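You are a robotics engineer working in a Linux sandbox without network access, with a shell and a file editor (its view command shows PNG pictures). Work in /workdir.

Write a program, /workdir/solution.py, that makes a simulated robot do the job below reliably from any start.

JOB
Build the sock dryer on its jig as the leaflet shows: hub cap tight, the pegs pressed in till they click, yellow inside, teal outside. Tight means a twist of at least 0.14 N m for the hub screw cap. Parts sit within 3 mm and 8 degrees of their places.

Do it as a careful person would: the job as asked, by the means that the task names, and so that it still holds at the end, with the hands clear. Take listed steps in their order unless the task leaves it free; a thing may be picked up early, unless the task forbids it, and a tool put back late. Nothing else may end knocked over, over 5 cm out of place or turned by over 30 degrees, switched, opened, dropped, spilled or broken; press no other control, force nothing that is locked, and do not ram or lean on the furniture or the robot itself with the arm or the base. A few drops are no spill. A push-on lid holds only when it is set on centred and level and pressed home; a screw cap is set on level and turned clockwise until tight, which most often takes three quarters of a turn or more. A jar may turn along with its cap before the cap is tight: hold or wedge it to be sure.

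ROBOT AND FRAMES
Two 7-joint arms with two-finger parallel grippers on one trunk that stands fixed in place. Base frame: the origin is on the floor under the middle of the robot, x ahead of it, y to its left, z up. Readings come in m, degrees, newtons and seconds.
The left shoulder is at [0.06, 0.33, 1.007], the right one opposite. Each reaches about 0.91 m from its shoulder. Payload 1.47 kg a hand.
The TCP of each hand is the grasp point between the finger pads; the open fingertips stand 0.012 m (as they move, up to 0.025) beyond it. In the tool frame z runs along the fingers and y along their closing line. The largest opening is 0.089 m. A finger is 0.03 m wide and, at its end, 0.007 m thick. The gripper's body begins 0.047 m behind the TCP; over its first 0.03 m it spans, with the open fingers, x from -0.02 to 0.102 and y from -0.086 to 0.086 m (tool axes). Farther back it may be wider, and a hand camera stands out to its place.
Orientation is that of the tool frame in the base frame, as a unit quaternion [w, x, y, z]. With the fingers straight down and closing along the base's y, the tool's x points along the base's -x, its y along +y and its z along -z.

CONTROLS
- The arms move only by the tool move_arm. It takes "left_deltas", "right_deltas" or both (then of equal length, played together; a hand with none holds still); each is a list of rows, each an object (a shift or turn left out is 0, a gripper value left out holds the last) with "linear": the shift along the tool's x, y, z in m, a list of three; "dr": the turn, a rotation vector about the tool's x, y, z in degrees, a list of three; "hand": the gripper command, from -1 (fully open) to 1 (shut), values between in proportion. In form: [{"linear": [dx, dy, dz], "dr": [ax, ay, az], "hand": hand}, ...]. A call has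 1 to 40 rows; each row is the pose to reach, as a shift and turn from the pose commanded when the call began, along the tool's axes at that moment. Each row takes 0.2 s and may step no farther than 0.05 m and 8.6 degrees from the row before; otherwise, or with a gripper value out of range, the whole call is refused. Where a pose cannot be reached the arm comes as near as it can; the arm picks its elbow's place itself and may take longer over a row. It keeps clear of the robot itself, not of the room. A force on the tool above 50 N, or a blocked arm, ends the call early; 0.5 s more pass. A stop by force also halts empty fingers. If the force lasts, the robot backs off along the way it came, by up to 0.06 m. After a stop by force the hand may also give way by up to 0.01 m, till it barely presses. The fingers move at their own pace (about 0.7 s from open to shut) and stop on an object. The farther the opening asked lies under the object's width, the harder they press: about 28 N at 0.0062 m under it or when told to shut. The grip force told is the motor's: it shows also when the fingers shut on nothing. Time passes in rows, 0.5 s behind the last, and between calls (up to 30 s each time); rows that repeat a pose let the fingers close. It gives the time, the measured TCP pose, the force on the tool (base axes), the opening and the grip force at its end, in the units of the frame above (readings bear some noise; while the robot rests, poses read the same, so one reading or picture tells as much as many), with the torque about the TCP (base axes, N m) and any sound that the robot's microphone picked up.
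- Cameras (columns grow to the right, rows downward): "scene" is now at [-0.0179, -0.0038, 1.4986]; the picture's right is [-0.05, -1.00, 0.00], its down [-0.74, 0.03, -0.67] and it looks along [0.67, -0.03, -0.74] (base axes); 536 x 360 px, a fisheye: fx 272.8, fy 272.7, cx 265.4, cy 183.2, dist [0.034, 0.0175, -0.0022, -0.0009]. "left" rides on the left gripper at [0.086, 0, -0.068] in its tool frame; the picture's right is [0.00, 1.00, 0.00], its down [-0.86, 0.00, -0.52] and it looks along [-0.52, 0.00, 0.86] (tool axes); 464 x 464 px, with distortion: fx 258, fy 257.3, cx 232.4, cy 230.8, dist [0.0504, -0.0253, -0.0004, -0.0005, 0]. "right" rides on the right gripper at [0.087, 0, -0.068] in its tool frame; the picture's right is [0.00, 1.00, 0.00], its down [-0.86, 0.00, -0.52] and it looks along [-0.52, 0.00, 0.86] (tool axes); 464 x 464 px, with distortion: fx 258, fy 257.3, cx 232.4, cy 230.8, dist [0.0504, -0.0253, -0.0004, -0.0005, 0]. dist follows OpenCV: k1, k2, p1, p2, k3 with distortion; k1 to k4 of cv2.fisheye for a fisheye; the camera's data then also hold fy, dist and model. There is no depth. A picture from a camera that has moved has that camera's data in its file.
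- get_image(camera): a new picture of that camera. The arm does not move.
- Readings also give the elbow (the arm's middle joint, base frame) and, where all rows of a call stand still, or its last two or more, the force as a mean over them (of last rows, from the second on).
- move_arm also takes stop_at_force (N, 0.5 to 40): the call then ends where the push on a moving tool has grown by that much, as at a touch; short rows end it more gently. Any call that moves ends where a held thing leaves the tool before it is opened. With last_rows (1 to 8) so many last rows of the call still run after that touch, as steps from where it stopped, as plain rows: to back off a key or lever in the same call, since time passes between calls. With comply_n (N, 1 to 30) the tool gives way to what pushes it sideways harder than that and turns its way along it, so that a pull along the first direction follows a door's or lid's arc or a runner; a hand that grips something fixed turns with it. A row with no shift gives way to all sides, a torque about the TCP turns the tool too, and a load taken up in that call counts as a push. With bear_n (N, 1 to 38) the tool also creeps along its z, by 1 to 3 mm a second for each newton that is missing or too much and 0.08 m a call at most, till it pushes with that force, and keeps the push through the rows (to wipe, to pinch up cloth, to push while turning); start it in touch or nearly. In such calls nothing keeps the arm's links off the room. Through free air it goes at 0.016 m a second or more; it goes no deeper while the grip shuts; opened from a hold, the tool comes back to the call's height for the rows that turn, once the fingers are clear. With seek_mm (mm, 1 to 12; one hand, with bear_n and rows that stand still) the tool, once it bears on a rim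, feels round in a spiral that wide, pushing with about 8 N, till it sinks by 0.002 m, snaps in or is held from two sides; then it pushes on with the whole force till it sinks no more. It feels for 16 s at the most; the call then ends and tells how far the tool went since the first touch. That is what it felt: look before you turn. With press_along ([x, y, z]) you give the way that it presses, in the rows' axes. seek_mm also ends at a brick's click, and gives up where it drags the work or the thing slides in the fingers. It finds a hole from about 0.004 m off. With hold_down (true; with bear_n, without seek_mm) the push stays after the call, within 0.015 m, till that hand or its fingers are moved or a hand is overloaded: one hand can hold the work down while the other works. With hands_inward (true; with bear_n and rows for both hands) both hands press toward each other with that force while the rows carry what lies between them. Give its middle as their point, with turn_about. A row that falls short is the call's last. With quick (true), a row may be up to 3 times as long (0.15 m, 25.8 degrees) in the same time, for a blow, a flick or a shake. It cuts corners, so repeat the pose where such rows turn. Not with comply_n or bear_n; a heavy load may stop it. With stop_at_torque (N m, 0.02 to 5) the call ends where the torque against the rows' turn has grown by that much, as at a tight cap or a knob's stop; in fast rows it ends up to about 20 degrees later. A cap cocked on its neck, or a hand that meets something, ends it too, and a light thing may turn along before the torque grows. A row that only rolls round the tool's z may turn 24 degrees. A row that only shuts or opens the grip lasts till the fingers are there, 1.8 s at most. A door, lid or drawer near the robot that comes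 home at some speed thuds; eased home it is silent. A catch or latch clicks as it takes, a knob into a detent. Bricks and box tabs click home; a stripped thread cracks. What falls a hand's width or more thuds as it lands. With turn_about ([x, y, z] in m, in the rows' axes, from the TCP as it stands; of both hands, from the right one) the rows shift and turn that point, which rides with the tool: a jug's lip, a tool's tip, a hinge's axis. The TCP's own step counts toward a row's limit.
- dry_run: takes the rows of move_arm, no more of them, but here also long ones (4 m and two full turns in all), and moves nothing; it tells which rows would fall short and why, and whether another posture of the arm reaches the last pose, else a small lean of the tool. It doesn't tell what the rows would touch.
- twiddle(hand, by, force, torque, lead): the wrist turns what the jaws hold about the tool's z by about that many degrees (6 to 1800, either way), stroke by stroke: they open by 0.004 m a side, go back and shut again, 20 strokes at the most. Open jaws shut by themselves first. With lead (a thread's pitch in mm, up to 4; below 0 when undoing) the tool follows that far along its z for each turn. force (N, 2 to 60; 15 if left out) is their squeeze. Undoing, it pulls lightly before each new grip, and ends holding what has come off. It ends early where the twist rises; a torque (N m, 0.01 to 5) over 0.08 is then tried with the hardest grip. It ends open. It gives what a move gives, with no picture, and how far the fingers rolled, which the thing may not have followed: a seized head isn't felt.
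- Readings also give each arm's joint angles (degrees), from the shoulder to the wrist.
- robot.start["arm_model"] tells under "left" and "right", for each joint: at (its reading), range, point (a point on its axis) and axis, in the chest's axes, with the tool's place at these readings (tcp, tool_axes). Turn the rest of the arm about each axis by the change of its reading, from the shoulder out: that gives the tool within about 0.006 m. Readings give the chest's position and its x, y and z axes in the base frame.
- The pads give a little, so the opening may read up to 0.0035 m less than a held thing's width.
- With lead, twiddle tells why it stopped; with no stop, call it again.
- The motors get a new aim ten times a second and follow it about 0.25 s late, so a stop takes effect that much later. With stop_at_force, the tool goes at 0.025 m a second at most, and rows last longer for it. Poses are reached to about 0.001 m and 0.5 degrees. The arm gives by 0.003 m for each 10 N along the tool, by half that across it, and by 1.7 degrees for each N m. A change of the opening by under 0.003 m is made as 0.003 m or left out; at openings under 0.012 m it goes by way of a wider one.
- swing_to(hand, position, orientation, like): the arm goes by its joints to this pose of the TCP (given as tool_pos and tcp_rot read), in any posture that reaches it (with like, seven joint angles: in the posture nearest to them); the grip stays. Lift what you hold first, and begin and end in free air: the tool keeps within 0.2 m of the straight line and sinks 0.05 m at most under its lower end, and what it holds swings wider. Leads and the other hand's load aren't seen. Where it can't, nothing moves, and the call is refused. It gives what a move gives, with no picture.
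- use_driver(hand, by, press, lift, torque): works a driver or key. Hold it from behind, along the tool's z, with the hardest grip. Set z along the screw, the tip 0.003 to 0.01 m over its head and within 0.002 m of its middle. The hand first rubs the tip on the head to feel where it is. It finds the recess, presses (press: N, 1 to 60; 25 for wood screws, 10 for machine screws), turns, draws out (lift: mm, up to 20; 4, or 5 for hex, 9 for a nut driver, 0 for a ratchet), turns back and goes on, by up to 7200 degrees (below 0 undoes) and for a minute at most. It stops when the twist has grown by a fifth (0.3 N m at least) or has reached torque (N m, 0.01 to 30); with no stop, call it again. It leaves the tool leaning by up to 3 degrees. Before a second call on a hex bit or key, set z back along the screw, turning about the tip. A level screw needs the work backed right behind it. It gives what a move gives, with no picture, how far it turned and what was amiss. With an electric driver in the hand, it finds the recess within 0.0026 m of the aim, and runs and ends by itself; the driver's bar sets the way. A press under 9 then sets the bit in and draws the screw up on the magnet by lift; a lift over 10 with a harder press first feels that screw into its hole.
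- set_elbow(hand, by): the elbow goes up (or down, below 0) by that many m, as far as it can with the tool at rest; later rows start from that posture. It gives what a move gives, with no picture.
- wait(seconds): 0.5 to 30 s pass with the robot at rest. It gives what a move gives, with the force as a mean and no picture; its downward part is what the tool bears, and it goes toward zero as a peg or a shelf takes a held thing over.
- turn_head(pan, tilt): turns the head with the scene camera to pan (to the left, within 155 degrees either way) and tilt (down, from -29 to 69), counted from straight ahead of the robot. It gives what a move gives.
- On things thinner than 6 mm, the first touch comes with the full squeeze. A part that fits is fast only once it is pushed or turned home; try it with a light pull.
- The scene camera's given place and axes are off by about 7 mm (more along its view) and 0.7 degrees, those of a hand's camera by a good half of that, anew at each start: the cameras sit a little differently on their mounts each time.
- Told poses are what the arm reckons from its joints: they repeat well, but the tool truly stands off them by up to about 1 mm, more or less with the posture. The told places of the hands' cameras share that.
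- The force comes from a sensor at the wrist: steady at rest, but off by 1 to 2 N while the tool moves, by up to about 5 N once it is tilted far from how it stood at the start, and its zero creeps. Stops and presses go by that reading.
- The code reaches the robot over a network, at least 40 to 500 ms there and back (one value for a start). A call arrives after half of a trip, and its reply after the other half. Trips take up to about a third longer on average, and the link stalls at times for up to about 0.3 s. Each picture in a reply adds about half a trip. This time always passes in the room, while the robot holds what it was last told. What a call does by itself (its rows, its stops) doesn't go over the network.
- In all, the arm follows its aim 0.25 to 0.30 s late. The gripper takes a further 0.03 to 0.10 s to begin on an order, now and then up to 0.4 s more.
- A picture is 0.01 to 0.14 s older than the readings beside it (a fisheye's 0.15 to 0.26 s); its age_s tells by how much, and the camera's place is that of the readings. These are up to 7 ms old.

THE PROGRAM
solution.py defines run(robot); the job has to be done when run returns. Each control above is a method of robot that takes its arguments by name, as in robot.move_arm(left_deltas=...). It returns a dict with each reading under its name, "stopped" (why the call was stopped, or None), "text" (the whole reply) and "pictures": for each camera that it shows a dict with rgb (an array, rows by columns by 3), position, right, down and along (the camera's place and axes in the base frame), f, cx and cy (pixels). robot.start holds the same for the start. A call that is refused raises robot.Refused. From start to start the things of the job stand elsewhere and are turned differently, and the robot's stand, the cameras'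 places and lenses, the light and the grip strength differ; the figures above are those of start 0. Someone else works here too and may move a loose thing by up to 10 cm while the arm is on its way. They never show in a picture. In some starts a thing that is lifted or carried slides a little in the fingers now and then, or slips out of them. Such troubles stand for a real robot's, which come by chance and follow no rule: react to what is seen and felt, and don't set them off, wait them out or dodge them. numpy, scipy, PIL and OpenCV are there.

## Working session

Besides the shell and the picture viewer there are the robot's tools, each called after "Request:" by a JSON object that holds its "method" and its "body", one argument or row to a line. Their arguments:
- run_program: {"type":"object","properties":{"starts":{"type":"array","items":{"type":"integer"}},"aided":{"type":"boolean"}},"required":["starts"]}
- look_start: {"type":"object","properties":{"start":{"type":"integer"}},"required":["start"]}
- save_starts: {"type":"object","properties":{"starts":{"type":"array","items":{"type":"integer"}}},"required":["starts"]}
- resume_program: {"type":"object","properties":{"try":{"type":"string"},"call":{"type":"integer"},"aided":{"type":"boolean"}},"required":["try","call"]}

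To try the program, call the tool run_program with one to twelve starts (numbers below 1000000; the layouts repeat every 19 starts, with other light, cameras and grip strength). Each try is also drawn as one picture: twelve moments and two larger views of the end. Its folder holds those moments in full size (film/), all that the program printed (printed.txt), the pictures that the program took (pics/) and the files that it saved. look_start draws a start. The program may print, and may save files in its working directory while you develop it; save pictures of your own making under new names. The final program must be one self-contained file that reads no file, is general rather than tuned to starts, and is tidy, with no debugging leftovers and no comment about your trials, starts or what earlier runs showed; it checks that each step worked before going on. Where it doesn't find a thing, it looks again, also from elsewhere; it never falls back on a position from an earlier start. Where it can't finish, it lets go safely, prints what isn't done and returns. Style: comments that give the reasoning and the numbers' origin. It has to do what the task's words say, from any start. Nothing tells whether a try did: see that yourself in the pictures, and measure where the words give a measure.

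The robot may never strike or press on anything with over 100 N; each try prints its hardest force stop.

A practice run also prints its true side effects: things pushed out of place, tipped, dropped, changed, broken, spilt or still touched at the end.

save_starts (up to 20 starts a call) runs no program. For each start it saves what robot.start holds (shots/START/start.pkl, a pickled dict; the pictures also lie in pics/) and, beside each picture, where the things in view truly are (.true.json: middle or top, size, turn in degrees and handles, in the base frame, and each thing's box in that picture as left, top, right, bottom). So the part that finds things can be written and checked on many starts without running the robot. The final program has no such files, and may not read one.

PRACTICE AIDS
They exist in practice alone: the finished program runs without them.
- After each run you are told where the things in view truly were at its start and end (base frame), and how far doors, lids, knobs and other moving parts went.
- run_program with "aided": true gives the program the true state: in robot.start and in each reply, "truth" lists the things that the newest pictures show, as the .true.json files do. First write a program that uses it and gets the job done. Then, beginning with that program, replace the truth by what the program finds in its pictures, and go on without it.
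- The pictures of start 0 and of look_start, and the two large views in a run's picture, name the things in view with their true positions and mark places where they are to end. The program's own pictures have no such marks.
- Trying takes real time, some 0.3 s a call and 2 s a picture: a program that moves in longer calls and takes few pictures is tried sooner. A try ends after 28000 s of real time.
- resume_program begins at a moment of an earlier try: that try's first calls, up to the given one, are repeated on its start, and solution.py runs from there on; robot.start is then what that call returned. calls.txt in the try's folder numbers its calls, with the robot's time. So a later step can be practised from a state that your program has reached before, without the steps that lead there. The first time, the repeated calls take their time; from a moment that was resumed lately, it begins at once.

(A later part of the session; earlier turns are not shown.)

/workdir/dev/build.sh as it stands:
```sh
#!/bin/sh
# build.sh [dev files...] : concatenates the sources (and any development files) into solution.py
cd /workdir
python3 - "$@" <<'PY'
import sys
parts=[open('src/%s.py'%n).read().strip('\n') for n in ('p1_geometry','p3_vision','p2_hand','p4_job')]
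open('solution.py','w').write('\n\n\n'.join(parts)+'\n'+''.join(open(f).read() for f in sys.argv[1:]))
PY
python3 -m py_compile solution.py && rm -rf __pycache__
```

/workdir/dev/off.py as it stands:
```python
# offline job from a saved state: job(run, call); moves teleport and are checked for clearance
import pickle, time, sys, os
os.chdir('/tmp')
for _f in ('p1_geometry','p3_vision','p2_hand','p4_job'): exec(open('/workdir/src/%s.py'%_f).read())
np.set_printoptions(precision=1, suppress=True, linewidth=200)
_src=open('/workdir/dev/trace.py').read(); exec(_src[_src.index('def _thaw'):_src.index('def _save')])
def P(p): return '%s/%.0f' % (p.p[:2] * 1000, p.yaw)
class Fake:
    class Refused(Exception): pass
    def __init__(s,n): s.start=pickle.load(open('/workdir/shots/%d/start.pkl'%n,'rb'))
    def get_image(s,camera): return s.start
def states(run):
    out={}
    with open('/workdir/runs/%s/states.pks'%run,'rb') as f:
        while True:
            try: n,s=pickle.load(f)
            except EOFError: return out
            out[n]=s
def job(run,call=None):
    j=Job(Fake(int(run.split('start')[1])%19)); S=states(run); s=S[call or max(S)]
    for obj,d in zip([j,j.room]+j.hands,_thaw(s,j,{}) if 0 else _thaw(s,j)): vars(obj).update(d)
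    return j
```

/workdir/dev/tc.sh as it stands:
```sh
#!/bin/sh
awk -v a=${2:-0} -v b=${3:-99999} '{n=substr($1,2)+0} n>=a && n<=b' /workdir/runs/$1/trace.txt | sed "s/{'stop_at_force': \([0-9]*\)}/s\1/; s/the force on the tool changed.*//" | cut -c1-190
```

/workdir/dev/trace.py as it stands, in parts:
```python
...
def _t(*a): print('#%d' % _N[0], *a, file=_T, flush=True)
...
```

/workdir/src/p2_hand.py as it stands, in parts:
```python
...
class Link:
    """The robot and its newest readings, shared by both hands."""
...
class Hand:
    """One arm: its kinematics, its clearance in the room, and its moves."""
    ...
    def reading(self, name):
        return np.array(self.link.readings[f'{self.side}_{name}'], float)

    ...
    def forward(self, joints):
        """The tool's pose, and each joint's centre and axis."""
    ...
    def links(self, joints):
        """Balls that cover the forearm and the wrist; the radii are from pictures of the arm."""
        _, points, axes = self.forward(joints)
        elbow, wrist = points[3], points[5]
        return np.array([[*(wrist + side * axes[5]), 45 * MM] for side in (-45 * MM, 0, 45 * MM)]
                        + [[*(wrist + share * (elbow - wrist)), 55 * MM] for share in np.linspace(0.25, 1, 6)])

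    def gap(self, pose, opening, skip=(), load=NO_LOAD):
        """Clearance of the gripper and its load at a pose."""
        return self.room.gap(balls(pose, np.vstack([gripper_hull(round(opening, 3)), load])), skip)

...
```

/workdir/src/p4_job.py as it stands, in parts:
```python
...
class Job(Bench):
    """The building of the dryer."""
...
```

View /workdir/runs/046_start76/film.png

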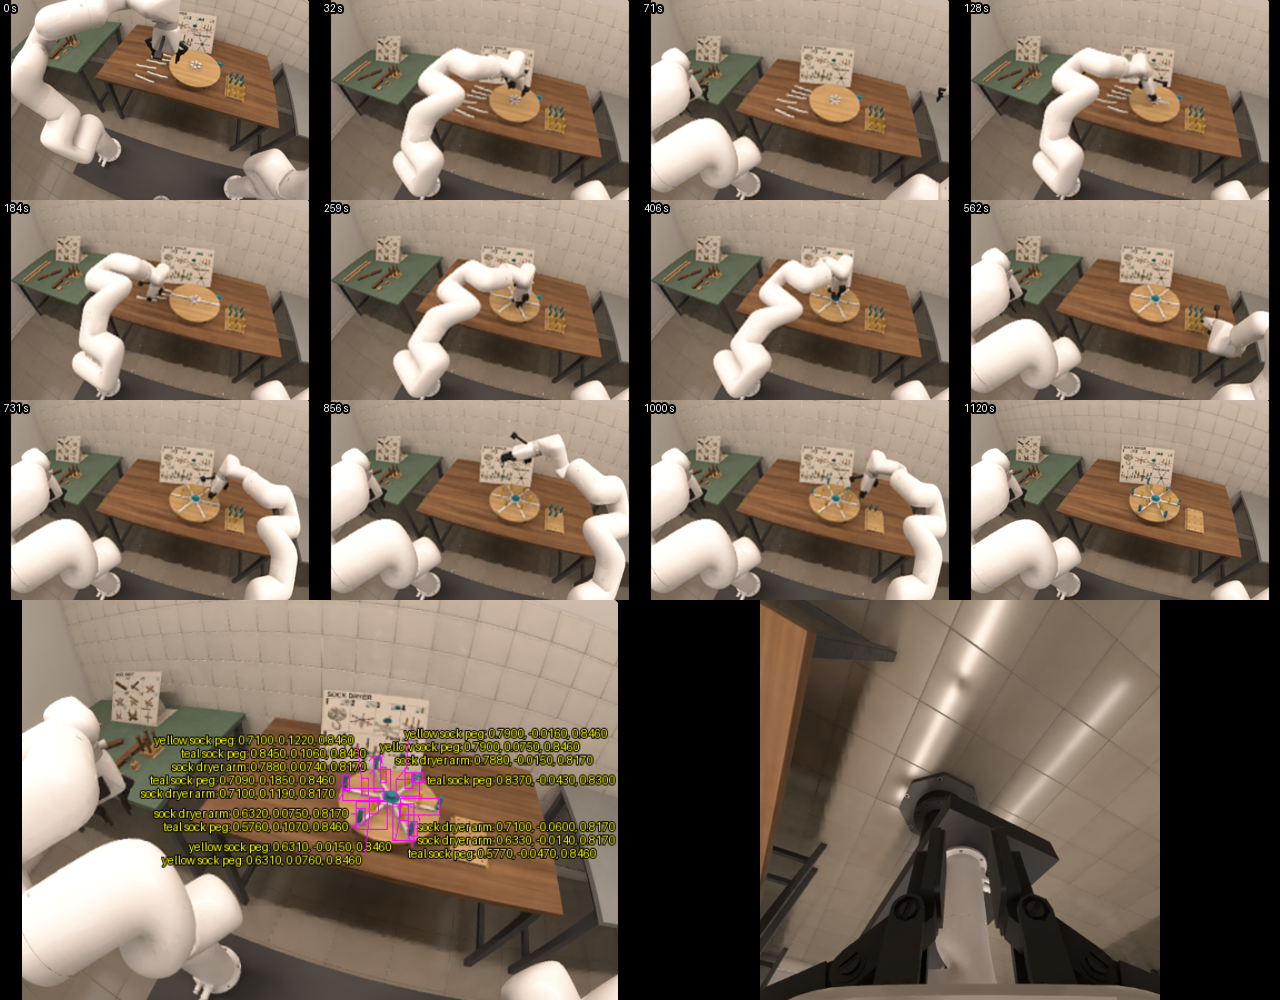

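```bash
cd /workdir && dev/tc.sh 046_start76 556 584 | cut -c1-140; for s in 78 84; do echo == $s; grep -n 'press ->' runs/046_start$s/trace.txt | cut -c1-80 | tr '\n' ' ' | sed 's/press -> //g; s/array//g'; echo; grep "plan -> ('yellow" runs/046_start$s/trace.txt | cut -c1-120; done
```

```text
#556      move_ r 2  [709.7 171.2 882. ] F [ 0.7 -0.7  0.9] Tz 0.07 w 0.024 
#557      move_ r 3 s6 [709.2 171.3 895.3] F [ 0.3 -0.9  1.5] Tz 0.03 w 0.024 
#558      move_ r 2  [708.3 171.3 921.7] F [ 0.7 -0.3  0.8] Tz 0.07 w 0.024 
#558 fit_one STATE 558 teal peg t=885
#558 plan -> ('teal peg', 'right', '[ 712.1 -269.2  800.3]/0.5', 'slot -30', 'yaw 1', 'lean', 57, 0)
#559      swing r 0  [ 699.  -269.3 1010.9] F [ 0.2 -0.7  0.4] Tz 0.06 w 0.024 
#560      move_ r 7  [ 699.6 -269.3  850.7] F [ 0.7 -0.9  0.5] Tz 0.11 w 0.024 
#562   picture right
#562   fit [ 0.2  0.   0.1  0.   0.  -1.2] 0.96 1.00
#562 measure -> (True, '[ 712.3 -270.   800.4]/-0.6')
#563      move_ r 1  [ 700.3 -269.7  836.7] F [ 0.3 -0.8  0.1] Tz 0.09 w 0.024 
#564      move_ r 7 s6 [ 700.1 -270.2  806.2] F [ 0.3 -0.9  0.8] Tz 0.09 w 0.024 
#565      move_ r 2  [ 699.9 -270.2  806. ] F [ 0.5 -1.   0.7] Tz 0.1 w 0.012 
#566      move_ r 6 s6 [ 699.6 -269.7  833.4] F [ 0.2 -1.   0.1] Tz 0.11 w 0.012 
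#568   picture right
#568 hold [0. 0. 0.] [0. 0. 0.]
#569      move_ r 11  [ 699.7 -269.3 1093.4] F [ 0.3 -0.7  0.2] Tz 0.09 w 0.012 
#570      swing r 0  [711.3 -68.8 967.3] F [ 0.3 -0.8  0. ] Tz 0.05 w 0.012 
#571      swing r 0  [765.  -59.4 928.8] F [ 0.2 -0.7 -0.1] Tz 0.04 w 0.012 
#573   picture right
#573 hold [0. 0. 0.] [0. 0. 0.]
#573   fit [ 0.8  1.2  0.3  0.   0.  -0.1] 0.89 0.40
#573 fit_seated_arm -> [0.8 1.2 0.3]/-0.1
#574      move_ r 3  [832.5 -41.3 941.4] F [ 0.1 -0.7 -0.4] Tz 0.05 w 0.012 
#575      move_ r 3 s6 [832.6 -41.5 929.5] F [ 0.9 -0.4  0. ] Tz -0.02 w 0.012 
#576      move_ r 16 s4 [834.5 -40.  900.5] F [ 0.2 -0.7 -0.1] Tz 0.04 w 0.012 
#576 lower -> 0.0
#577      move_ r 11 s4 [834.2 -40.1 880.3] F [ 0.3 -0.6  0.2] Tz 0.04 w 0.012 
#577 touch -> -3.9
#578      move_ r 1  [834.1 -39.6 877.1] F [ 0.1 -0.3 -0.1] Tz 0.02 w 0.012 
#579      move_ r 1  [834.8 -40.7 873.9] F [ 0.2 -0.9  0.3] Tz 0.06 w 0.012 
#579 press -> (False, 'dz -10.3', array([ 0.2, -0.9,  0.3]))
#579 ease (array([-0.1,  0.2,  0.3]), array([ 0.2, -0.1,  0.2]))
#580      move_ r 12  [834.4 -40.2 873. ] F [ 0.4 -0.5 -0.3] Tz 0.02 w 0.012 
#580 ease -> (array([ -0.3,  -0.1, -11.2]), array([ 0. , -0.2,  0.3]), array([ 0.4, -0.5, -0.3]))
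#581      move_ r 2  [834.4 -40.  873. ] F [ 0.2 -0.6  0.2] Tz 0.04 w 0.024 
#582      move_ r 3 s6 [834.2 -39.9 886.2] F [ 0.3 -0.6 -0.5] Tz 0.03 w 0.024 
#583      move_ r 2  [834.4 -40.  912.2] F [ 0.2 -0.4  0. ] Tz 0.01 w 0.024 
#583 fit_one STATE 583 teal peg t=926
#583 plan -> ('teal peg', 'right', '[ 712.2 -228.   800.4]/-0.5', 'slot 30', 'yaw -1', 'lean', 57, 0)
#584      move_ r 4  [ 825.6  -45.  1001.8] F [-0.1 -0.5  0.3] Tz 0.05 w 0.024 
== 78
428:#373 (True, 'dz -0.6', ([-1.1, -2. , 19.6])) 476:#411 (True, 'dz -0.1', ([-0.9,  0.1,  1.3])) 520:#445 (True, 'dz -0.1', ([-0.5, -0.5, 15.8])) 559:#474 (True, 'dz -0.1', ([-1.8, -0.2, 12. ])) 602:#507 (True, 'dz 0.7', ([-5. , -2.1, 29.1])) 645:#540 (True, 'dz -1.1', ([ 0.8,  0.2, 17.6])) 689:#574 (True, 'dz 0.0', ([ 2.1, -0.3, 14. ])) 734:#609 (True, 'dz -0.5', ([ 1.2,  0.6, 21. ])) 779:#644 (True, 'dz -0.0', ([ 1.5,  0.4, 13.7])) 822:#677 (True, 'dz 0.8', ([-0.3, -0.4, 14.3])) 866:#711 (True, 'dz 0.2', ([ 0.2,  1.4, 22. ])) 908:#743 (True, 'dz 1.1', ([-0.1,  0.4, 11. ])) 
#336 plan -> ('yellow peg', 'right', '[ 604.2 -311.4  799.6]/-0.2', 'slot 90', 'yaw -0', 'lean', 48, 0)
#377 plan -> ('yellow peg', 'right', '[ 604.  -269.   799.8]/0.2', 'slot -30', 'yaw 0', 'lean', 48, 0)
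#415 plan -> ('yellow peg', 'right', '[ 603.8 -227.   799.7]/-0.1', 'slot 30', 'yaw -0', 'lean', 36, 0)
#449 plan -> ('yellow peg', 'right', '[ 658.3 -311.1  799.6]/0.8', 'slot -90', 'yaw 1', 'lean', 12, 180)
#478 plan -> ('yellow peg', 'right', '[ 658.2 -269.1  799.6]/-0.1', 'slot 150', 'yaw -0', 'lean', 9, 180)
#511 plan -> ('yellow peg', 'right', '[ 658.  -227.4  799.6]/-0.4', 'slot -150', 'yaw -0', 'lean', 0, 180)
== 84
431:#376 (True, 'dz -0.6', ([ 0.1, -0.3, 19.1])) 483:#418 (True, 'dz -1.6', ([ 0.1, -0.8,  1.1])) 526:#451 (True, 'dz -0.6', ([ 0.7, -1.4, 14.7])) 569:#484 (True, 'dz -1.0', ([-1.4, -1.6, 23.9])) 610:#515 (True, 'dz -1.0', ([ 0.4,  0.1, 15.1])) 682:#578 (True, 'dz -1.0', ([-1. , -2.5, 15.7])) 727:#613 (True, 'dz -0.0', ([ 2.4,  0.7, 17. ])) 771:#647 (True, 'dz -1.1', ([ 0.9, -1.2, 18. ])) 814:#680 (True, 'dz 0.1', ([ 2.1, -0.8, 10.7])) 859:#715 (True, 'dz -1.4', ([-0.4, -0.2, 25.5])) 904:#750 (True, 'dz -1.1', ([ 1.5,  0.8, 19.6])) 949:#785 (True, 'dz -1.8', ([ 0.6, -0.8, 24.4])) 
#340 plan -> ('yellow peg', 'right', '[ 604.3 -312.   799.8]/-0.5', 'slot 90', 'yaw -0', 'lean', 48, 0)
#380 plan -> ('yellow peg', 'right', '[ 604.5 -270.2  799.6]/0.0', 'slot -30', 'yaw 0', 'lean', 48, 0)
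#422 plan -> ('yellow peg', 'right', '[ 604.4 -228.3  799.8]/0.4', 'slot 30', 'yaw 0', 'lean', 36, 0)
#455 plan -> ('yellow peg', 'right', '[ 658.3 -312.2  799.9]/0.1', 'slot -90', 'yaw 0', 'lean', 9, 180)
#488 plan -> ('yellow peg', 'right', '[ 658.4 -270.3  799.6]/-0.1', 'slot 150', 'yaw -0', 'lean', 9, 180)
#519 plan -> ('yellow peg', 'right', '[ 658.6 -228.3  799.7]/-0.1', 'slot -150', 'yaw -0', 'lean', 0, 180)
#547 plan -> ('yellow peg', 'right', '[ 658.7 -228.3  799.6]/0.5', 'slot -150', 'yaw 0', 'lean', 0, 180)
```

```bash
cd /workdir && dev/tc.sh 046_start78 396 413 | grep -v 'picture\|hold' | cut -c1-130; echo; dev/tc.sh 046_start78 463 478 | grep -v 'picture\|hold'| cut -c1-130; echo;  dev/tc.sh 046_start84 474 488 | grep -v 'picture\|hold'| cut -c1-130
```

```text
#396      move_ r 3 s6 [782.5  -9.5 927.6] F [-0.4  0.1  0.6] Tz 0.02 w 0.0121 
#397      move_ r 16 s4 [782.2  -9.9 897.8] F [-0.4  0.3  0.3] Tz -0.01 w 0.0121 
#397 lower -> 0.0
#398      move_ r 11 s4 [782.4  -9.5 890.6] F [-0.5  0.2  1. ] Tz 0.02 w 0.0121 ['stopped in row 8 (right hand): 
#399      move_ r 7 s4 [782.4  -9.3 890.5] F [-0.5  0.2  1. ] Tz 0.02 w 0.0121 ['stopped in row 4 (right hand): 
#399 touch -> 8.5
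#400      move_ r 1  [782.6  -9.1 890.6] F [-1.5 -0.2  3.9] Tz 0.01 w 0.0121 
#401      move_ r 1  [782.8  -9.  890.4] F [-0.7 -0.4  6. ] Tz 0.01 w 0.0121 
#402      move_ r 1  [782.9  -8.8 889.5] F [-1.7 -0.8  8.3] Tz 0.01 w 0.0121 
#403      move_ r 1  [782.9  -8.5 889.1] F [-0.2  0.5 10. ] Tz 0.05 w 0.0121 
#404      move_ r 1  [782.9  -8.9 888. ] F [-0.6  0.7 11.7] Tz 0.05 w 0.0121 
#405      move_ r 1  [782.5  -9.2 887.8] F [ 0.   1.4 13.7] Tz 0.04 w 0.0121 
#406      move_ r 1  [782.4  -9.3 887.4] F [-0.5  1.4 16.5] Tz 0.03 w 0.0121 
#407      move_ r 1  [782.5  -9.7 887.1] F [ 0.   1.9 18.6] Tz 0.03 w 0.0121 
#408      move_ r 1  [782.6  -9.3 886.7] F [ 0.   2.3 20. ] Tz 0.02 w 0.0121 
#409      move_ r 1  [782.2  -9.6 886.3] F [ 0.3  2.6 23.1] Tz 0.03 w 0.0121 
#410      move_ r 1  [782.6  -9.8 886.2] F [-0.4  2.  25.2] Tz 0.03 w 0.0121 
#411      move_ r 1 {'stop_at_force': np.float64(12.8)} [782.4 -10.1 881.9] F [-0.9  0.1  1.3] Tz 0.02 w 0.0121 ['heard: snap', 's
#411 press -> (True, 'dz -0.1', array([-0.9,  0.1,  1.3]))
#411 ease (array([0., 0., 0.]), array([0., 0., 0.]))
#412      move_ r 12  [783.  -11.4 881.9] F [-0.6  0.5  3.4] Tz 0.06 w 0.0121 
#412 ease -> (array([ 0.4,  0.2, -0.2]), array([ 0.1, -0. , -0. ]), array([-0.6,  0.5,  3.4]))
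#413      move_ r 2  [783.2 -11.6 880.2] F [-0.7  0.1  0.2] Tz 0.03 w 0.024 

#463   fit [-1.3 -1.2  0.2  0.   0.   0.7] 0.99 0.78
#463 fit_seated_arm -> [-1.3 -1.2  0.2]/0.7
#464      move_ r 3  [709.2 -59.5 933.2] F [-0.2  0.  -0.5] Tz 0.03 w 0.0121 
#465      move_ r 3 s6 [709.5 -60.1 921.5] F [-0.2 -0.3 -0.1] Tz 0.01 w 0.0121 
#466      move_ r 16 s4 [710.1 -60.2 891.7] F [-0.2 -0.3 -0.4] Tz 0.0 w 0.0121 
#466 lower -> 0.0
#467      move_ r 11 s4 [710.1 -60.  882.1] F [ 0.  -0.2 -0.5] Tz 0.01 w 0.0121 ['stopped in row 9 (right hand): 
#468      move_ r 6 s4 [709.6 -59.9 881.6] F [ 0.  -0.2 -0.1] Tz 0.01 w 0.0121 ['stopped in row 4 (right hand): 
#468 touch -> 6.2
#469      move_ r 1  [710.  -60.  881.5] F [-1.2 -0.7  3.3] Tz 0.01 w 0.0121 
#470      move_ r 1  [709.7 -59.6 881.2] F [-1.5 -0.8  6.1] Tz 0.01 w 0.0121 
#471      move_ r 1  [709.6 -59.7 880.6] F [-2.3 -1.2  8.6] Tz 0.01 w 0.0121 
#472      move_ r 1  [710.1 -60.  879.8] F [-3.1 -1.5 10.9] Tz 0.02 w 0.0121 
#473      move_ r 1  [710.4 -59.8 879.2] F [-2.5 -1.8 13.5] Tz 0.01 w 0.0121 
#474      move_ r 1  [710.3 -59.2 875.3] F [-1.8 -0.2 12. ] Tz 0.0 w 0.0121 ['heard: snap']
#474 press -> (True, 'dz -0.1', array([-1.8, -0.2, 12. ]))
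#474 ease (array([ -2. ,  -1.1, -11.7]), array([-0.5,  0.8, -0. ]))
#475      move_ r 12  [710.2 -60.9 875.6] F [-0.4  0.8  1.7] Tz 0.03 w 0.0121 
#475 ease -> (array([0.3, 0.4, 0.3]), array([ 0.3, -0. , -0. ]), array([-0.4,  0.8,  1.7]))
#476      move_ r 2  [709.8 -61.7 874.5] F [-0.4 -0.1 -0.4] Tz 0.02 w 0.024 
#477      move_ r 3 s6 [709.8 -61.4 889.1] F [-0.1 -0.1 -0.5] Tz 0.01 w 0.024 
#478      move_ r 2  [709.4 -61.4 914.9] F [-0.2 -0.2 -0.6] Tz 0.01 w 0.024 
#478 fit_one STATE 478 yellow peg t=803
#478 plan -> ('yellow peg', 'right', '[ 658.2 -269.1  799.6]/-0.1', 'slot 150', 'yaw -0', 'lean', 9, 180)

#474      move_ r 6 s4 [710.5 -61.8 882.1] F [ 0.4 -0.6  0.7] Tz 0.02 w 0.012 ['stopped in row 4 (right hand): 
#474 touch -> 7.2
#475      move_ r 1  [710.8 -61.7 882.1] F [-0.6 -0.9  4.3] Tz 0.02 w 0.012 
#476      move_ r 1  [710.8 -61.1 882. ] F [ 0.2 -0.5  6.5] Tz 0.02 w 0.012 
#477      move_ r 1  [711.  -61.2 881.4] F [-0.7 -0.2  9.6] Tz 0.02 w 0.012 
#478      move_ r 1  [711.1 -61.5 880.1] F [ 0.1  0.  10.8] Tz 0.03 w 0.012 
#479      move_ r 1  [711.4 -61.5 879.9] F [-1.8 -1.4 14.3] Tz 0.01 w 0.012 
#480      move_ r 1  [711.2 -61.6 879.6] F [-1.1 -1.1 16.6] Tz 0.01 w 0.012 
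#481      move_ r 1  [710.9 -61.4 879.1] F [-0.3  0.  18.2] Tz 0.02 w 0.012 
#482      move_ r 1  [711.2 -61.5 878.7] F [-1.2 -0.5 21.6] Tz 0.01 w 0.012 
#483      move_ r 1  [711.1 -61.4 878.1] F [-1.4 -1.3 24.2] Tz 0.01 w 0.012 
#484      move_ r 1  [711.1 -60.9 873.9] F [-1.4 -1.6 23.9] Tz 0.0 w 0.012 ['heard: snap']
#484 press -> (True, 'dz -1.0', array([-1.4, -1.6, 23.9]))
#484 ease (array([ -4.5,  -2.1, -21.8]), array([-0.1,  1.4, -0.2]))
#485      move_ r 12  [710.2 -61.2 873.9] F [ 0.4 -0.3  2.6] Tz 0.02 w 0.012 
#485 ease -> (array([ 0.2,  0.8, -0.5]), array([-0.1, -0.1,  0.5]), array([ 0.4, -0.3,  2.6]))
#486      move_ r 2  [710.1 -61.3 873. ] F [ 0.1 -0.2  0.5] Tz 0.01 w 0.024 
#487      move_ r 3 s6 [709.5 -61.4 886.8] F [0.5 0.2 0.4] Tz 0.02 w 0.024 
#488      move_ r 2  [709.6 -61.3 912.7] F [ 0.1 -0.1  0.7] Tz 0.01 w 0.024 
#488 fit_one STATE 488 yellow peg t=874
#488 plan -> ('yellow peg', 'right', '[ 658.4 -270.3  799.6]/-0.1', 'slot 150', 'yaw -0', 'lean', 9, 180)
```

```bash
cd /workdir && for s in 78 84; do echo == $s; grep 'heard' runs/046_start$s/trace.txt | grep -v "'heard: snap'" | cut -c1-150; done; cat dev/pics.py; python3 dev/pics.py 046_start76 568 573
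```

```text
== 78
== 84
exec(open('/workdir/dev/lib.py').read())
L=pks(sys.argv[1]); ns=[int(a) for a in sys.argv[2:]]
sc=2 if len(ns)==1 else 1.4 if len(ns)<=4 else 1
ims=[]
for n in ns:
    im=cv2.resize(L[n][0]['rgb'][...,::-1],(464,464)); im=cv2.resize(im,None,fx=sc,fy=sc,interpolation=cv2.INTER_CUBIC)
    cv2.putText(im,str(n),(5,20),0,0.7,(0,0,255),2); ims.append(im)
tile(ims,min(len(ims),2 if len(ims)<=4 else 3))
```

View /tmp/v.png

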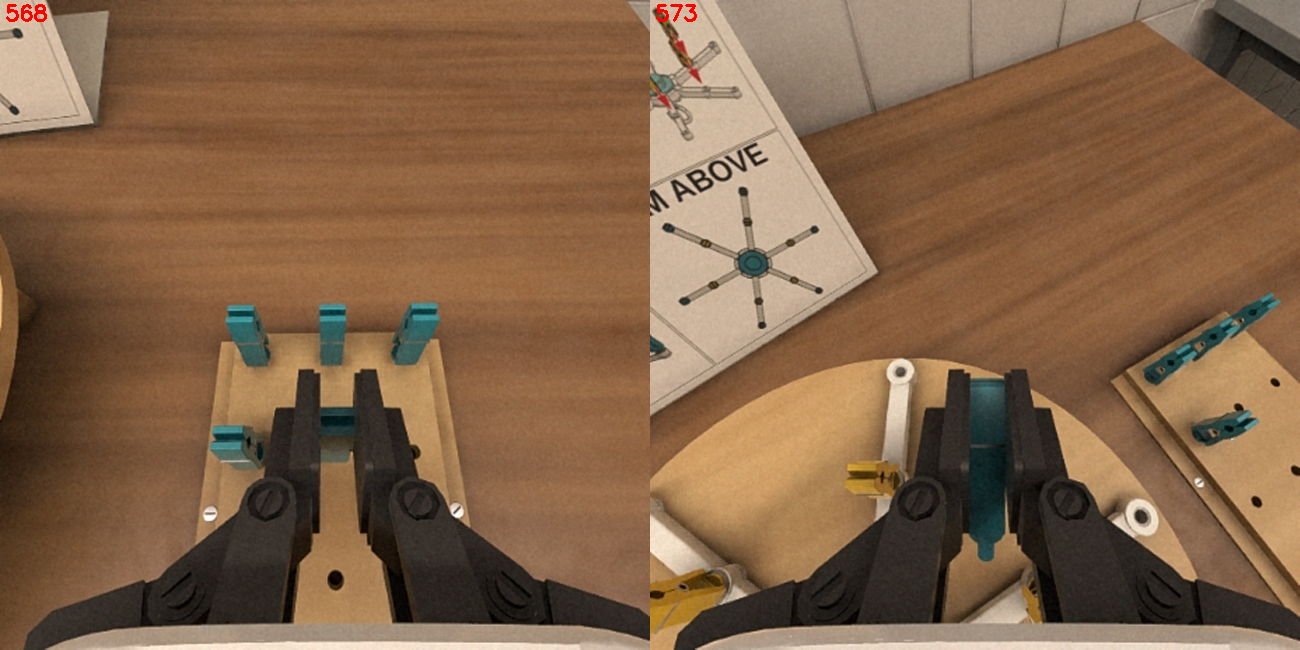

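```bash
cd /workdir && ls runs/046_start76 | head -20 | tr '\n' ' '; sed -n '569,572p' runs/046_start76/calls.txt | cut -c1-330; sed -n 8,34p dev/trace.py; sed -n 64,110p dev/trace.py; cat dev/t12.py
```

```text
calls.txt film film.png log.pks pics printed.txt solution.py states.pks trace.txt 569 907.2 s swing_to
570 908.3 s wait
571 908.4 s get_image
572 909.9 s move_arm
def _P(p): return '%s/%.1f' % (p.p * 1000, p.yaw)
_call, _picture = Link.call, Link.picture
def call(self, control, **kw):
    _N[0] += 1
    try: r = _call(self, control, **kw)
    except Trouble:
        if control == 'swing_to': _t('REFUSED', np.array(kw['position']) * 1000, np.array(kw['like']), 'from', np.array(self.readings[kw['hand'] + '_joint angles']))
        raise
    _LAST[0] = _N[0]
    if control == 'wait': return r
    side = kw.get('hand') or ('left' if 'left_deltas' in kw else 'right')
    extra = [l[:110] for l in r['text'].split('\n') if not l.startswith(('left_', 'right_', 'chest', 'head', 'time', 'left joints', 'right joints', 'stops so'))]
    opts = {k: v for k, v in kw.items() if k.startswith(('stop', 'bear', 'seek'))}
    rows = kw.get(side + '_deltas', [])
    _t('    ', control[:5], side[0], len(rows), opts or '', np.array(r[side + '_tool_pos']) * 1000, 'F', np.array(r[side + '_contact_force']), 'Tz', r[side + '_ft_torque'][2], 'w', r[side + '_opening'], extra or '')
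    return r
def picture(self, camera):
    _N[0] += 1
    reply = self.robot.get_image(camera=camera); p = reply['pictures'][camera]
    h = [h for h in getattr(_JOB[0], 'hands', []) if h.side == camera] if _JOB else []
    info = dict(self.readings, pictures=None, side=camera, arm_model=None, truth=reply.get('truth'))
    if h and hasattr(h[0], 'camera'): info['camera'] = (h[0].camera.p, h[0].camera.R)
    if h: info.update(mount=(h[0].mount.p, h[0].mount.R), white=h[0].white, held=h[0].part and (h[0].part.kind.name, h[0].held.p, h[0].held.R), hub=_JOB[0].hub and (_JOB[0].hub.p, _JOB[0].hub.R))
    with open('log.pks', 'ab') as f: pickle.dump((str(_N[0]), p, info), f)
    _t('  picture', camera)
    return p
Link.call, Link.picture = call, picture
def _freeze(x):
    if isinstance(x, Pose): return ('@pose', x.p, x.R)
    if isinstance(x, Kind): return ('@kind', x.name)
    if isinstance(x, Part): return ('@part', id(x), _freeze(vars(x)))
    if isinstance(x, Hand): return ('@hand', x.side)
    if isinstance(x, dict): return ('@dict', [(_freeze(k), _freeze(v)) for k, v in x.items()])
    if isinstance(x, (list, tuple, set)): return ('@' + type(x).__name__, [_freeze(v) for v in x])
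    return x
def _thaw(x, job, parts={}):
    if not isinstance(x, tuple): return x
    if x[0] == '@pose': return Pose(*x[1:])
    if x[0] == '@kind': return next(k for k in (ARM, CAP, YELLOW, TEAL) if k.name == x[1])
    if x[0] == '@part':
        if x[1] not in parts: parts[x[1]] = Part.__new__(Part); vars(parts[x[1]]).update(_thaw(x[2], job))
        return parts[x[1]]
    if x[0] == '@hand': return next(h for h in job.hands if h.side == x[1])
    if x[0] == '@dict': return {_thaw(k, job): _thaw(v, job) for k, v in x[1]}
    return dict(list=list, tuple=tuple, set=set)[x[0][1:]](_thaw(v, job) for v in x[1])
def _save(s, *a):
    state = _freeze([{k: v for k, v in vars(s).items() if k not in ('link', 'room', 'hands', 'dice')}, vars(s.room)]
                    + [{k: getattr(h, k) for k in ('aim', 'part', 'held', 'camera', 'mount', 'white')} for h in s.hands])
    with open('states.pks', 'ab') as f: pickle.dump((_LAST[0], state), f)
    return 'STATE %d %s t=%.0f' % (_LAST[0], a[0].name if a else '', s.link.readings['time_s'])
def _restore(s, state):
    for obj, d in zip([s, s.room] + s.hands, _thaw(state, s)): vars(obj).update(d)
    s.troubles = 0
    for p in s.parts if not s.holes else []:
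        if p.stands: s.holes.append(p.pose.p)
    if 'holes' not in dict(state[1][0][1]): s.holes = [np.r_[r[:2], s.room.table + PEG_IN_RACK] for r in s.room.solids['rack']]
_wrap(Job, 'fit_one', before=_save); _wrap(Job, 'tighten', before=_save, after=lambda *a: '')
_hold = Job.check_hold
def check_hold(s, h, v):
    b = h.held; _hold(s, h, v); d = b.inverse * h.held; _t('hold', d.p * 1000, rotvec(d.R))
Job.check_hold = check_hold
_fit = fit
def fit(views, colour, model, spread, reaches, start=0):
    m = _fit(views, colour, model, spread, reaches, start)
    if not any(f.name in ('spot_parts', 'calibrate', 'check_hold') for f in traceback.extract_stack()): _t('  fit', m.value, '%.2f %.2f' % (m.score, m.seen))
    return m
_init = Job.__init__
def init(s, robot): _JOB[:] = [s]; _init(s, robot)
Job.__init__ = init
# offline: routes for fallen parts.  t12.py RUN CALL KIND N [seed]
exec(open('/workdir/dev/off.py').read())
run, call, kind, N = sys.argv[1], int(sys.argv[2]), dict(a=ARM, c=CAP, y=YELLOW, t=TEAL)[sys.argv[3]], int(sys.argv[4])
rng = np.random.default_rng(int(sys.argv[5]) if len(sys.argv) > 5 else 0)
j = job(run, call); j.holes = [np.r_[r[:2], j.room.table + PEG_IN_RACK] for r in j.room.solids['rack']]
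def lean(p): return round(float(np.degrees(np.arctan2(p.R[2, 0], -p.R[2, 2]))))
def Q(p): return '%s r%d/%.0f' % (np.int32(p.middle * 1000), p.kind.rests.index(p.rest), bearing(p.pose.R @ p.kind.axis) if not p.stands else p.pose.yaw)
log = []
class Done(Exception): pass
def take(s, h, p, held):
    h.part, h.held = p, held; log.append('%s%d' % (h.side[0], lean(p.pose * held.inverse))); return True
def set_down(s, h, g): p = h.part; h.part = None; s.move_part(p, g); log.append(Q(p))
def slide(s, h, p, st, w): s.move_part(p, p.pose + w); log.append('slide ' + Q(p))
def lift(s, h): h.part = None; raise Done
Job.take, Job.set_down, Job.slide, Job.lift = take, set_down, slide, lift
Hand.move = lambda *a, **k: None; Job.use = lambda s, h: h
part = min(j.loose(kind), key=lambda p: p.middle[0])
others = [p for p in j.loose(kind) if p is not part]
j.loose = lambda k: [part]
ok = 0
for i in range(N):
    while True:
        board = rng.random() < 0.35
        r = rng.uniform(0.05, 0.16) if board else rng.uniform(0.15, 0.4)
        place = j.frame(r * heading(rng.uniform(0, 360) if board else rng.uniform(50, 150) * (1 if kind is ARM else -1)) + board * (BOARD - TABLE) * UP)
        pose = level(place, rng.uniform(0, 360)) * kind.rests[rng.integers(kind is not CAP, len(kind.rests))]
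        if j.room.gap(balls(pose, kind.skin), (part, 'table', 'jig')) > 0 and j.on_table(pose(kind.corners)): break
    j.move_part(part, pose); log[:] = [Q(part)]; t = time.time(); res = 'LOOP'
    try:
        for _ in range(7): j.fit_one(kind)
    except Done: res = 'ok'; ok += 1
    except Trouble as e: res = 'FAIL'
    print(res, '%.0fs' % (time.time() - t), ' '.join(log), flush=True)
print(ok, N)
```

```bash
cd /workdir && cat >> dev/trace.py <<'EOF'
_call2 = Link.call
def call2(self, control, **kw):
    if control != 'swing_to' or not _JOB: return _call2(self, control, **kw)
    h = next(h for h in _JOB[0].hands if h.side == kw['hand']); a = h.reading('joint angles'); t = self.readings['time_s']
    r = _call2(self, control, **kw); b = h.reading('joint angles')
    js = np.linspace(a, b, 40); way = np.array([h.forward(j)[0].p for j in js])
    g = min(min(h.gap(h.forward(j)[0], h.opening, load=h.load), h.room.gap(h.links(j))) for j in js)
    _t('  %s gap %.0f' % ('SWING' if g < 0.012 else 'swing', g * 1000), np.int32(a), np.int32(b), 'off', int(np.abs(b - kw['like']).max()), 'stray %.0f sag %.0f' % (1000 * np.linalg.norm(way - np.linspace(way[0], way[-1], 40), axis=1).max(), 1000 * (way[[0, -1], 2].min() - way[:, 2].min())), 'dt %.1f' % (r['time_s'] - t))
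    return r
Link.call = call2
EOF
cat dev/resume.py; cat > dev/x_one.py <<'EOF'
_clear = Hand.swing_is_clear
def clear(h, a, b, gap):
    r = _clear(h, a, b, gap)
    if r: _t('  planned', np.int32(a), np.int32(b))
    return r
Hand.swing_is_clear = clear
_fo = Job.fit_one
_cnt = [0]
def fo(s, kind):
    _cnt[0] += 1
    if _cnt[0] > 1: raise SystemExit
    return _fo(s, kind)
Job.fit_one = fo
EOF
python3 dev/resume.py 046_start76 558 dev/x_one.py
```

```text
# resume.py RUN CALL [extra dev files]: builds solution.py with the state saved at that call of that run
import sys,pickle,base64,zlib,subprocess
run,call=sys.argv[1],int(sys.argv[2]); state=None
with open('/workdir/runs/%s/states.pks'%run,'rb') as f:
    while True:
        try: n,s=pickle.load(f)
        except EOFError: break
        if n==call: state=s
open('/tmp/res.py','w').write('''
import base64, zlib
def _resumed(s): _restore(s, pickle.loads(zlib.decompress(base64.b64decode(%r)))); _N[0] = _LAST[0] = %d
Job.prepare = _resumed
'''%(base64.b64encode(zlib.compress(pickle.dumps(state))),call))
assert state
subprocess.run(['dev/build.sh','dev/trace.py','/tmp/res.py']+sys.argv[3:],cwd='/workdir')
```

Request:
{"method": "resume_program", "body": {
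  "try": "046_start76",
  "call": 558
}}

```text
start 76: the program ran to its end; ended at 940 s after 34 calls; force stops 0; side effects: none; picture: runs/047_start76/film.png
truly, at the start (base frame, m): sock dryer arm middle [0.555, 0.327, 0.739], turned 79.0 degrees; sock dryer arm middle [0.613, 0.26, 0.739], turned 85.0 degrees; sock dryer arm middle [0.663, 0.357, 0.739], turned 92.0 degrees; sock dryer arm middle [0.729, 0.306, 0.739], turned 90.0 degrees; sock dryer arm middle [0.775, 0.288, 0.739], turned 86.0 degrees; sock dryer arm middle [0.831, 0.286, 0.739], turned 77.0 degrees; yellow sock peg middle [0.604, -0.228, 0.767], turned 0.0 degrees; teal sock peg middle [0.712, -0.228, 0.767], turned 0.0 degrees; yellow sock peg middle [0.604, -0.27, 0.767], turned 0.0 degrees; teal sock peg middle [0.712, -0.27, 0.767], turned 0.0 degrees; yellow sock peg middle [0.604, -0.312, 0.767], turned 0.0 degrees; teal sock peg middle [0.712, -0.312, 0.767], turned 0.0 degrees; yellow sock peg middle [0.658, -0.228, 0.767], turned 0.0 degrees; teal sock peg middle [0.766, -0.228, 0.767], turned 0.0 degrees; yellow sock peg middle [0.658, -0.27, 0.767], turned 0.0 degrees; teal sock peg middle [0.766, -0.27, 0.767], turned 0.0 degrees
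truly, at the end (base frame, m): sock dryer arm middle [0.704, -0.06, 0.817], turned -94.0 degrees; sock dryer arm middle [0.711, 0.12, 0.817], turned 90.0 degrees; sock dryer arm middle [0.788, 0.075, 0.817], turned 31.0 degrees; sock dryer arm middle [0.632, 0.075, 0.817], turned 150.0 degrees; sock dryer arm middle [0.633, -0.016, 0.817], turned -149.0 degrees; sock dryer arm middle [0.787, -0.016, 0.817], turned -30.0 degrees; yellow sock peg middle [0.79, 0.076, 0.846], turned 30.0 degrees; teal sock peg middle [0.712, -0.228, 0.767], turned 0.0 degrees; yellow sock peg middle [0.79, -0.017, 0.846], turned -30.0 degrees; teal sock peg middle [0.844, -0.048, 0.846], turned -30.0 degrees; yellow sock peg middle [0.712, 0.122, 0.849], turned 89.0 degrees; teal sock peg middle [0.712, 0.185, 0.846], turned 88.0 degrees; yellow sock peg middle [0.631, -0.017, 0.846], turned 32.0 degrees; teal sock peg middle [0.766, -0.228, 0.767], turned 0.0 degrees; yellow sock peg middle [0.631, 0.076, 0.846], turned -30.0 degrees; teal sock peg middle [0.766, -0.27, 0.767], turned 0.0 degrees
```

```bash
cd /workdir && dev/tc.sh 047_start76 558 575 | grep -i 'plan\|swing\|move_' | cut -c1-150; diff <(sed -n '556,570p' runs/046_start76/calls.txt) <(sed -n '556,570p' runs/047_start76/calls.txt) | head; tail -3 runs/046_start76/calls.txt; grep -c . runs/046_start76/calls.txt; tail -2 runs/046_start76/trace.txt | cut -c1-80
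```

```text
#558 plan -> ('teal peg', 'right', '[ 712.1 -269.2  800.3]/0.5', 'slot -30', 'yaw 1', 'lean', 57, 0)
#559      move_ r 18  [ 255.3 -261.1  802.6] F [ 0.2  0.  -1.2] Tz -0.04 w 0.024 
#560      move_ r 18  [ 700.7 -268.3  849.7] F [ 0.5 -0.4  0.6] Tz 0.05 w 0.024 
#563      move_ r 1  [ 701.2 -269.8  836. ] F [ 0.2 -1.   0.2] Tz 0.11 w 0.024 
#564      move_ r 7 s6 [ 701.  -269.7  805. ] F [ 0.8 -0.7  0.4] Tz 0.07 w 0.024 
#565      move_ r 2  [ 701.  -269.7  805.2] F [ 0.5 -0.9  1. ] Tz 0.07 w 0.012 
#566      move_ r 6 s6 [ 700.6 -269.5  832.6] F [ 0.6 -0.9  0.4] Tz 0.08 w 0.012 
#568   planned [-13   4  15 117 -45   2  45] [ 31  45   0  72 -68  52 102]
#569      move_ r 11  [ 702.1 -268.  1091.5] F [ 0.5 -0.7  0.6] Tz 0.06 w 0.012 
#570      move_ r 1  [ 701.2 -269.5 1092.7] F [ 0.8 -0.9  0.4] Tz 0.1 w 0.012 
#571      swing r 0  [713.  -68.8 972.5] F [ 0.4 -1.1  0.4] Tz 0.09 w 0.012 
#571   SWING gap 6 [ 80  16 -73 116  49   3 -31] [ 55  30 -35  95 -10  27  36] off 0 stray 38 sag 0 dt 2.1
#572      swing r 0  [765.3 -59.9 926.6] F [ 0.5 -0.8 -0.2] Tz 0.03 w 0.012 
#572   SWING gap -8 [ 55  30 -35  95 -10  27  36] [ 32  45  -1  73 -67  51 102] off 1 stray 30 sag 7 dt 3.1
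#575      move_ r 3  [832.7 -42.1 940.1] F [ 0.5 -0.6  0.1] Tz 0.03 w 0.012 
1,15c1,15
< 556 885.3 s move_arm
< 557 888.3 s swing_to
< 558 890.4 s move_arm
< 559 891.5 s wait
< 560 891.6 s get_image
< 561 892.5 s move_arm
< 562 894.6 s move_arm
< 563 896.1 s move_arm
< 564 897.9 s move_arm
718 1116.6 s move_arm
719 1118.5 s swing_to
720 1120.4 s swing_to
720
#721      swing r 0  [ 508.2 -455.7 1026.9] F [ 0.6 -0.1  0.2] Tz 0.0 w 0.024 
#722      swing r 0  [ 223.9 -616.1 1057.3] F [ 0.4 -0.3 -0.2] Tz -0.01 w 0.024 
```

```bash
cd /workdir && cat dev/lib.py | head -50; cat dev/off.py; grep -n "^def \|^class \|^[A-Z_, ]* = \|    def " src/p3_vision.py | cut -c1-140
```

```text
import pickle, time, sys
for _f in ('p1_geometry','p2_hand','p3_vision'): exec(open('/workdir/src/%s.py'%_f).read())
np.set_printoptions(precision=2, suppress=True, linewidth=200)
def load(run): return {n:(p,r) for n,p,r in pickle.load(open('/workdir/runs/%s/log.pkl'%run,'rb'))}
def toolpose(r,side=None):
    side=side or r['side']
    return Pose(r[side+'_tool_pos'], Rotation.from_quat(np.roll(r[side+'_tcp_rot'],-1)).as_matrix())
def calib(A, side):
    v=View(A[side+'hub0'][0]); h=spot_jig(v,np.array([.71,.03,.82]),0.06,0.82+BOARD+np.arange(-0.06,0.061,0.005))
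    m=fit_hub(v,h); vs=[View(A[side+'hub%d'%i][0]) for i in (0,1,2,5,6)]
    cams=[toolpose(A[side+'hub%d'%i][1]).inverse*v.told for i,v in zip((0,1,2,5,6),vs)]
    cam=Pose(np.mean([c.p for c in cams],0),Rotation.from_matrix([c.R for c in cams]).mean().as_matrix())
    vs=[View(A[side+'hub%d'%i][0]) for i in (0,1,2,5,6)]
    c=calibrate(vs,[fit_hub(v,m.value.p).value for v in vs],cam)
    rgb,seen=v.colours(rim(c.value[1].p+BOARD*UP,0.1)[None]); white=255*np.median(rgb[seen],0)/BOARD_COLOUR
    return c.value[0],c.value[1],white,c.score
def view_of(pr,mount,white):
    p,r=pr; T=toolpose(r)
    return View(p,mount,white).hiding([T(q[:,:3]) for q in finger_parts(r[r['side']+'_opening'])])
def draw(v,sets,sc=2,mask=True):
    im=np.uint8(np.clip(v.rgb[...,::-1]*220,0,255)); 
    if mask: im[v.clear==0,0]=160
    im=cv2.resize(im,None,fx=sc,fy=sc,interpolation=cv2.INTER_CUBIC)
    for pts in sets:
        for u in v.project(pts): cv2.circle(im,tuple(np.int32(np.round(((u+0.5)*sc-0.5)*16))),10,(0,0,255),-1,cv2.LINE_AA,4)
    return im[::-1,::-1]
def tile(ims,w):
    ims=list(ims)
    while len(ims)%w: ims.append(ims[0]*0)
    cv2.imwrite('/tmp/v.png',np.vstack([np.hstack(ims[i:i+w]) for i in range(0,len(ims),w)]))
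class FakeRobot:
    class Refused(Exception): pass
    def __init__(s,n): s.start=pickle.load(open('/workdir/shots/%d/start.pkl'%n,'rb'))
def pks(run):
    out={}
    with open('/workdir/runs/%s/log.pks'%run,'rb') as f:
        while True:
            try: n,p,r=pickle.load(f)
            except EOFError: break
            out[int(n)]=(p,r)
    return out
def vw(pr):
    p,r=pr
    if 'mount' not in r: return View(p)
    T=toolpose(r)
    if 'camera' in r: p=dict(p,position=T.p-View(p).told.R@Pose(*r['camera']).inverse.p)
    v=View(p,Pose(*r['mount']),r['white'])
    return v.hiding([T(q[:,:3]) for q in finger_parts(r[r['side']+'_opening'])])
# offline job from a saved state: job(run, call); moves teleport and are checked for clearance
import pickle, time, sys, os
os.chdir('/tmp')
for _f in ('p1_geometry','p3_vision','p2_hand','p4_job'): exec(open('/workdir/src/%s.py'%_f).read())
np.set_printoptions(precision=1, suppress=True, linewidth=200)
_src=open('/workdir/dev/trace.py').read(); exec(_src[_src.index('def _thaw'):_src.index('def _save')])
def P(p): return '%s/%.0f' % (p.p[:2] * 1000, p.yaw)
class Fake:
    class Refused(Exception): pass
    def __init__(s,n): s.start=pickle.load(open('/workdir/shots/%d/start.pkl'%n,'rb'))
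    def get_image(s,camera): return s.start
def states(run):
    out={}
    with open('/workdir/runs/%s/states.pks'%run,'rb') as f:
        while True:
            try: n,s=pickle.load(f)
            except EOFError: return out
            out[n]=s
def job(run,call=None):
    j=Job(Fake(int(run.split('start')[1])%19)); S=states(run); s=S[call or max(S)]
    for obj,d in zip([j,j.room]+j.hands,_thaw(s,j,{}) if 0 else _thaw(s,j)): vars(obj).update(d)
    return j
4:BOARD_COLOUR = np.array([0.86, 0.71, 0.52])
6:CHANNELS = {'white': (0, 0, 1), 'teal': (-1.5, 0.75, 0.75), 'yellow': (0, 1.6, -1.1)}
8:BLUENESS = {'yellow': (0, 0.38), 'wood': (0.42, 0.74), 'white': (0.8, 1.35), 'teal': (1.5, np.inf)}
11:def offset(values):
16:def sample(image, pixels, way=cv2.INTER_LINEAR):
20:def shows(rgb, colour):
26:class View:
29:    def __init__(self, picture, mount=Pose(), white=255):
38:    def lens(self, local):
54:    def project(self, points):
57:    def hiding(self, solids, margin=3):
67:    def colours(self, points):
73:def grid(middle, half, cell):
80:def rim(middle, radius):
86:def straight(a, b, margin=1.5, spacing=2.5):
94:def polygon(corners, z, **options):
98:def rectangle(x0, x1, half, z, **options):
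102:def arc(x, z, radius, angles=range(0, 360, 30), hole=False):
107:def placed(edges, pose):
112:WEDGE = polygon([(11.48, 6.63), (34.88, 6.63), (30.74, 17.75), (23.18, 26.89)], 0, margin=2.2, spacing=2.4)
113:HUB_EDGES = np.vstack([placed(WEDGE, level([0, 0, 0], angle)) for angle in range(0, 360, 60)])
115:ROOT_EDGES = np.vstack([rectangle(-8.8, 16.9, 5.85, 17.6), arc(0, 17.6, 3, hole=True)])
116:BAR_EDGES = np.vstack([straight((x0, -5.85, 12.7), (x1, -5.85, 12.7), 1, 4) for x0, x1 in ((21, 57), (77, 120))]
120:ARM_EDGES = np.vstack([ROOT_EDGES, BAR_EDGES])
121:ARM_ENDS = np.vstack([ROOT_EDGES, arc(129.8, 15.05, 8.4, range(-60, 61, 8))])
122:CAP_EDGES = arc(0, 2, 29.2, range(0, 360, 5))
124:FINGER = np.vstack([straight((15, 46.85, 11.5), (15, 50.85, 11.5), 0, 0.7),
129:FINGER_EDGES = np.vstack([FINGER, FINGER * [1, -1, 1, -1, 1, -1]])
131:PEG_EDGES = np.vstack([rectangle(x0, x1, 6, 0, margin=0.9, spacing=1.3) for x0, x1 in ((-4.2, -1.5), (1.5, 4.2))])
134:def nearest_edges(view, image, edges, reach):
163:def fit(views, colour, model, spread, reaches, start=0):
177:        def misses(x):
182:        J = np.array([(misses(x + 0.01 * np.eye(len(x))[i]) - miss) / 0.01 for i in free]).T
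192:def fit_pose(views, colour, edges, pose, spread, reaches=(4, 3, 2, 1.5)):
199:def search(view, colour, edges, pose, spans, steps):
218:def spot_jig(view, middle, half, heights):
238:def fit_hub(view, middle):
244:def calibrate(views, hubs, camera):
254:    def model(x):
260:    def misses(shares):
270:def presence(view, points, colour):
276:def peaks(scores, least, apart):
285:def spot_arms(view, middle, half):
309:def orient_arm(view, centre, yaw):
318:def fit_arm(view, pose):
322:def spot_caps(view, middle, half):
332:def fit_cap(view, pose):
336:def spot_pegs(view, middle, half, colour):
348:def orient_peg(view, top, colour):
359:STEPS = np.eye(6)[[0, 1, 5, 2, 4, 3]] * [1, 1, 1, 5, 1.5, 1.5]
362:def clue(view, colour):
368:def blobs(clues, cells, allowed):
377:def covered(clues, kind, pose):
388:def fit_shape(clues, kind, pose, steps):
404:def shape_match(clues, kind, pose):
409:def spot_fallen(clues, kind, place):
423:def block(x, *sections):
429:def drum(x, radius, *heights):
433:class Kind:
441:    def __init__(self, name, colour, body, pieces, rests, handles, edges, width, opening, turns):
455:    def solids(self, pose):
464:ARM = Kind('arm', 'white', [((-8.8, 0, 8.8), (138.2, 0, 8.8), 8.8)],
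469:CAP = Kind('cap', 'teal', [((0, 0, 0), (0, 0, 2), 29.3), ((0, 0, 0), (0, 0, 18), 16)],
473:YELLOW, TEAL = PEGS = [Kind(colour + ' peg', colour, [((0, 0, 0), (0, 0, -55), 8.5), ((0, 0, -55), (0, 0, -65), 3)],
482:class Part:
483:    def __init__(self, kind, pose):
487:    def middle(self):
491:    def rest(self):
496:    def askew(self):
500:    def fallen(self):
504:    def stands(self):
508:    def skin(self):
512:    def slack(self):
516:    def fills(self, opening):
520:    def grips(self):
533:    def rough_grips(self):
541:    def refit(self, view):
```

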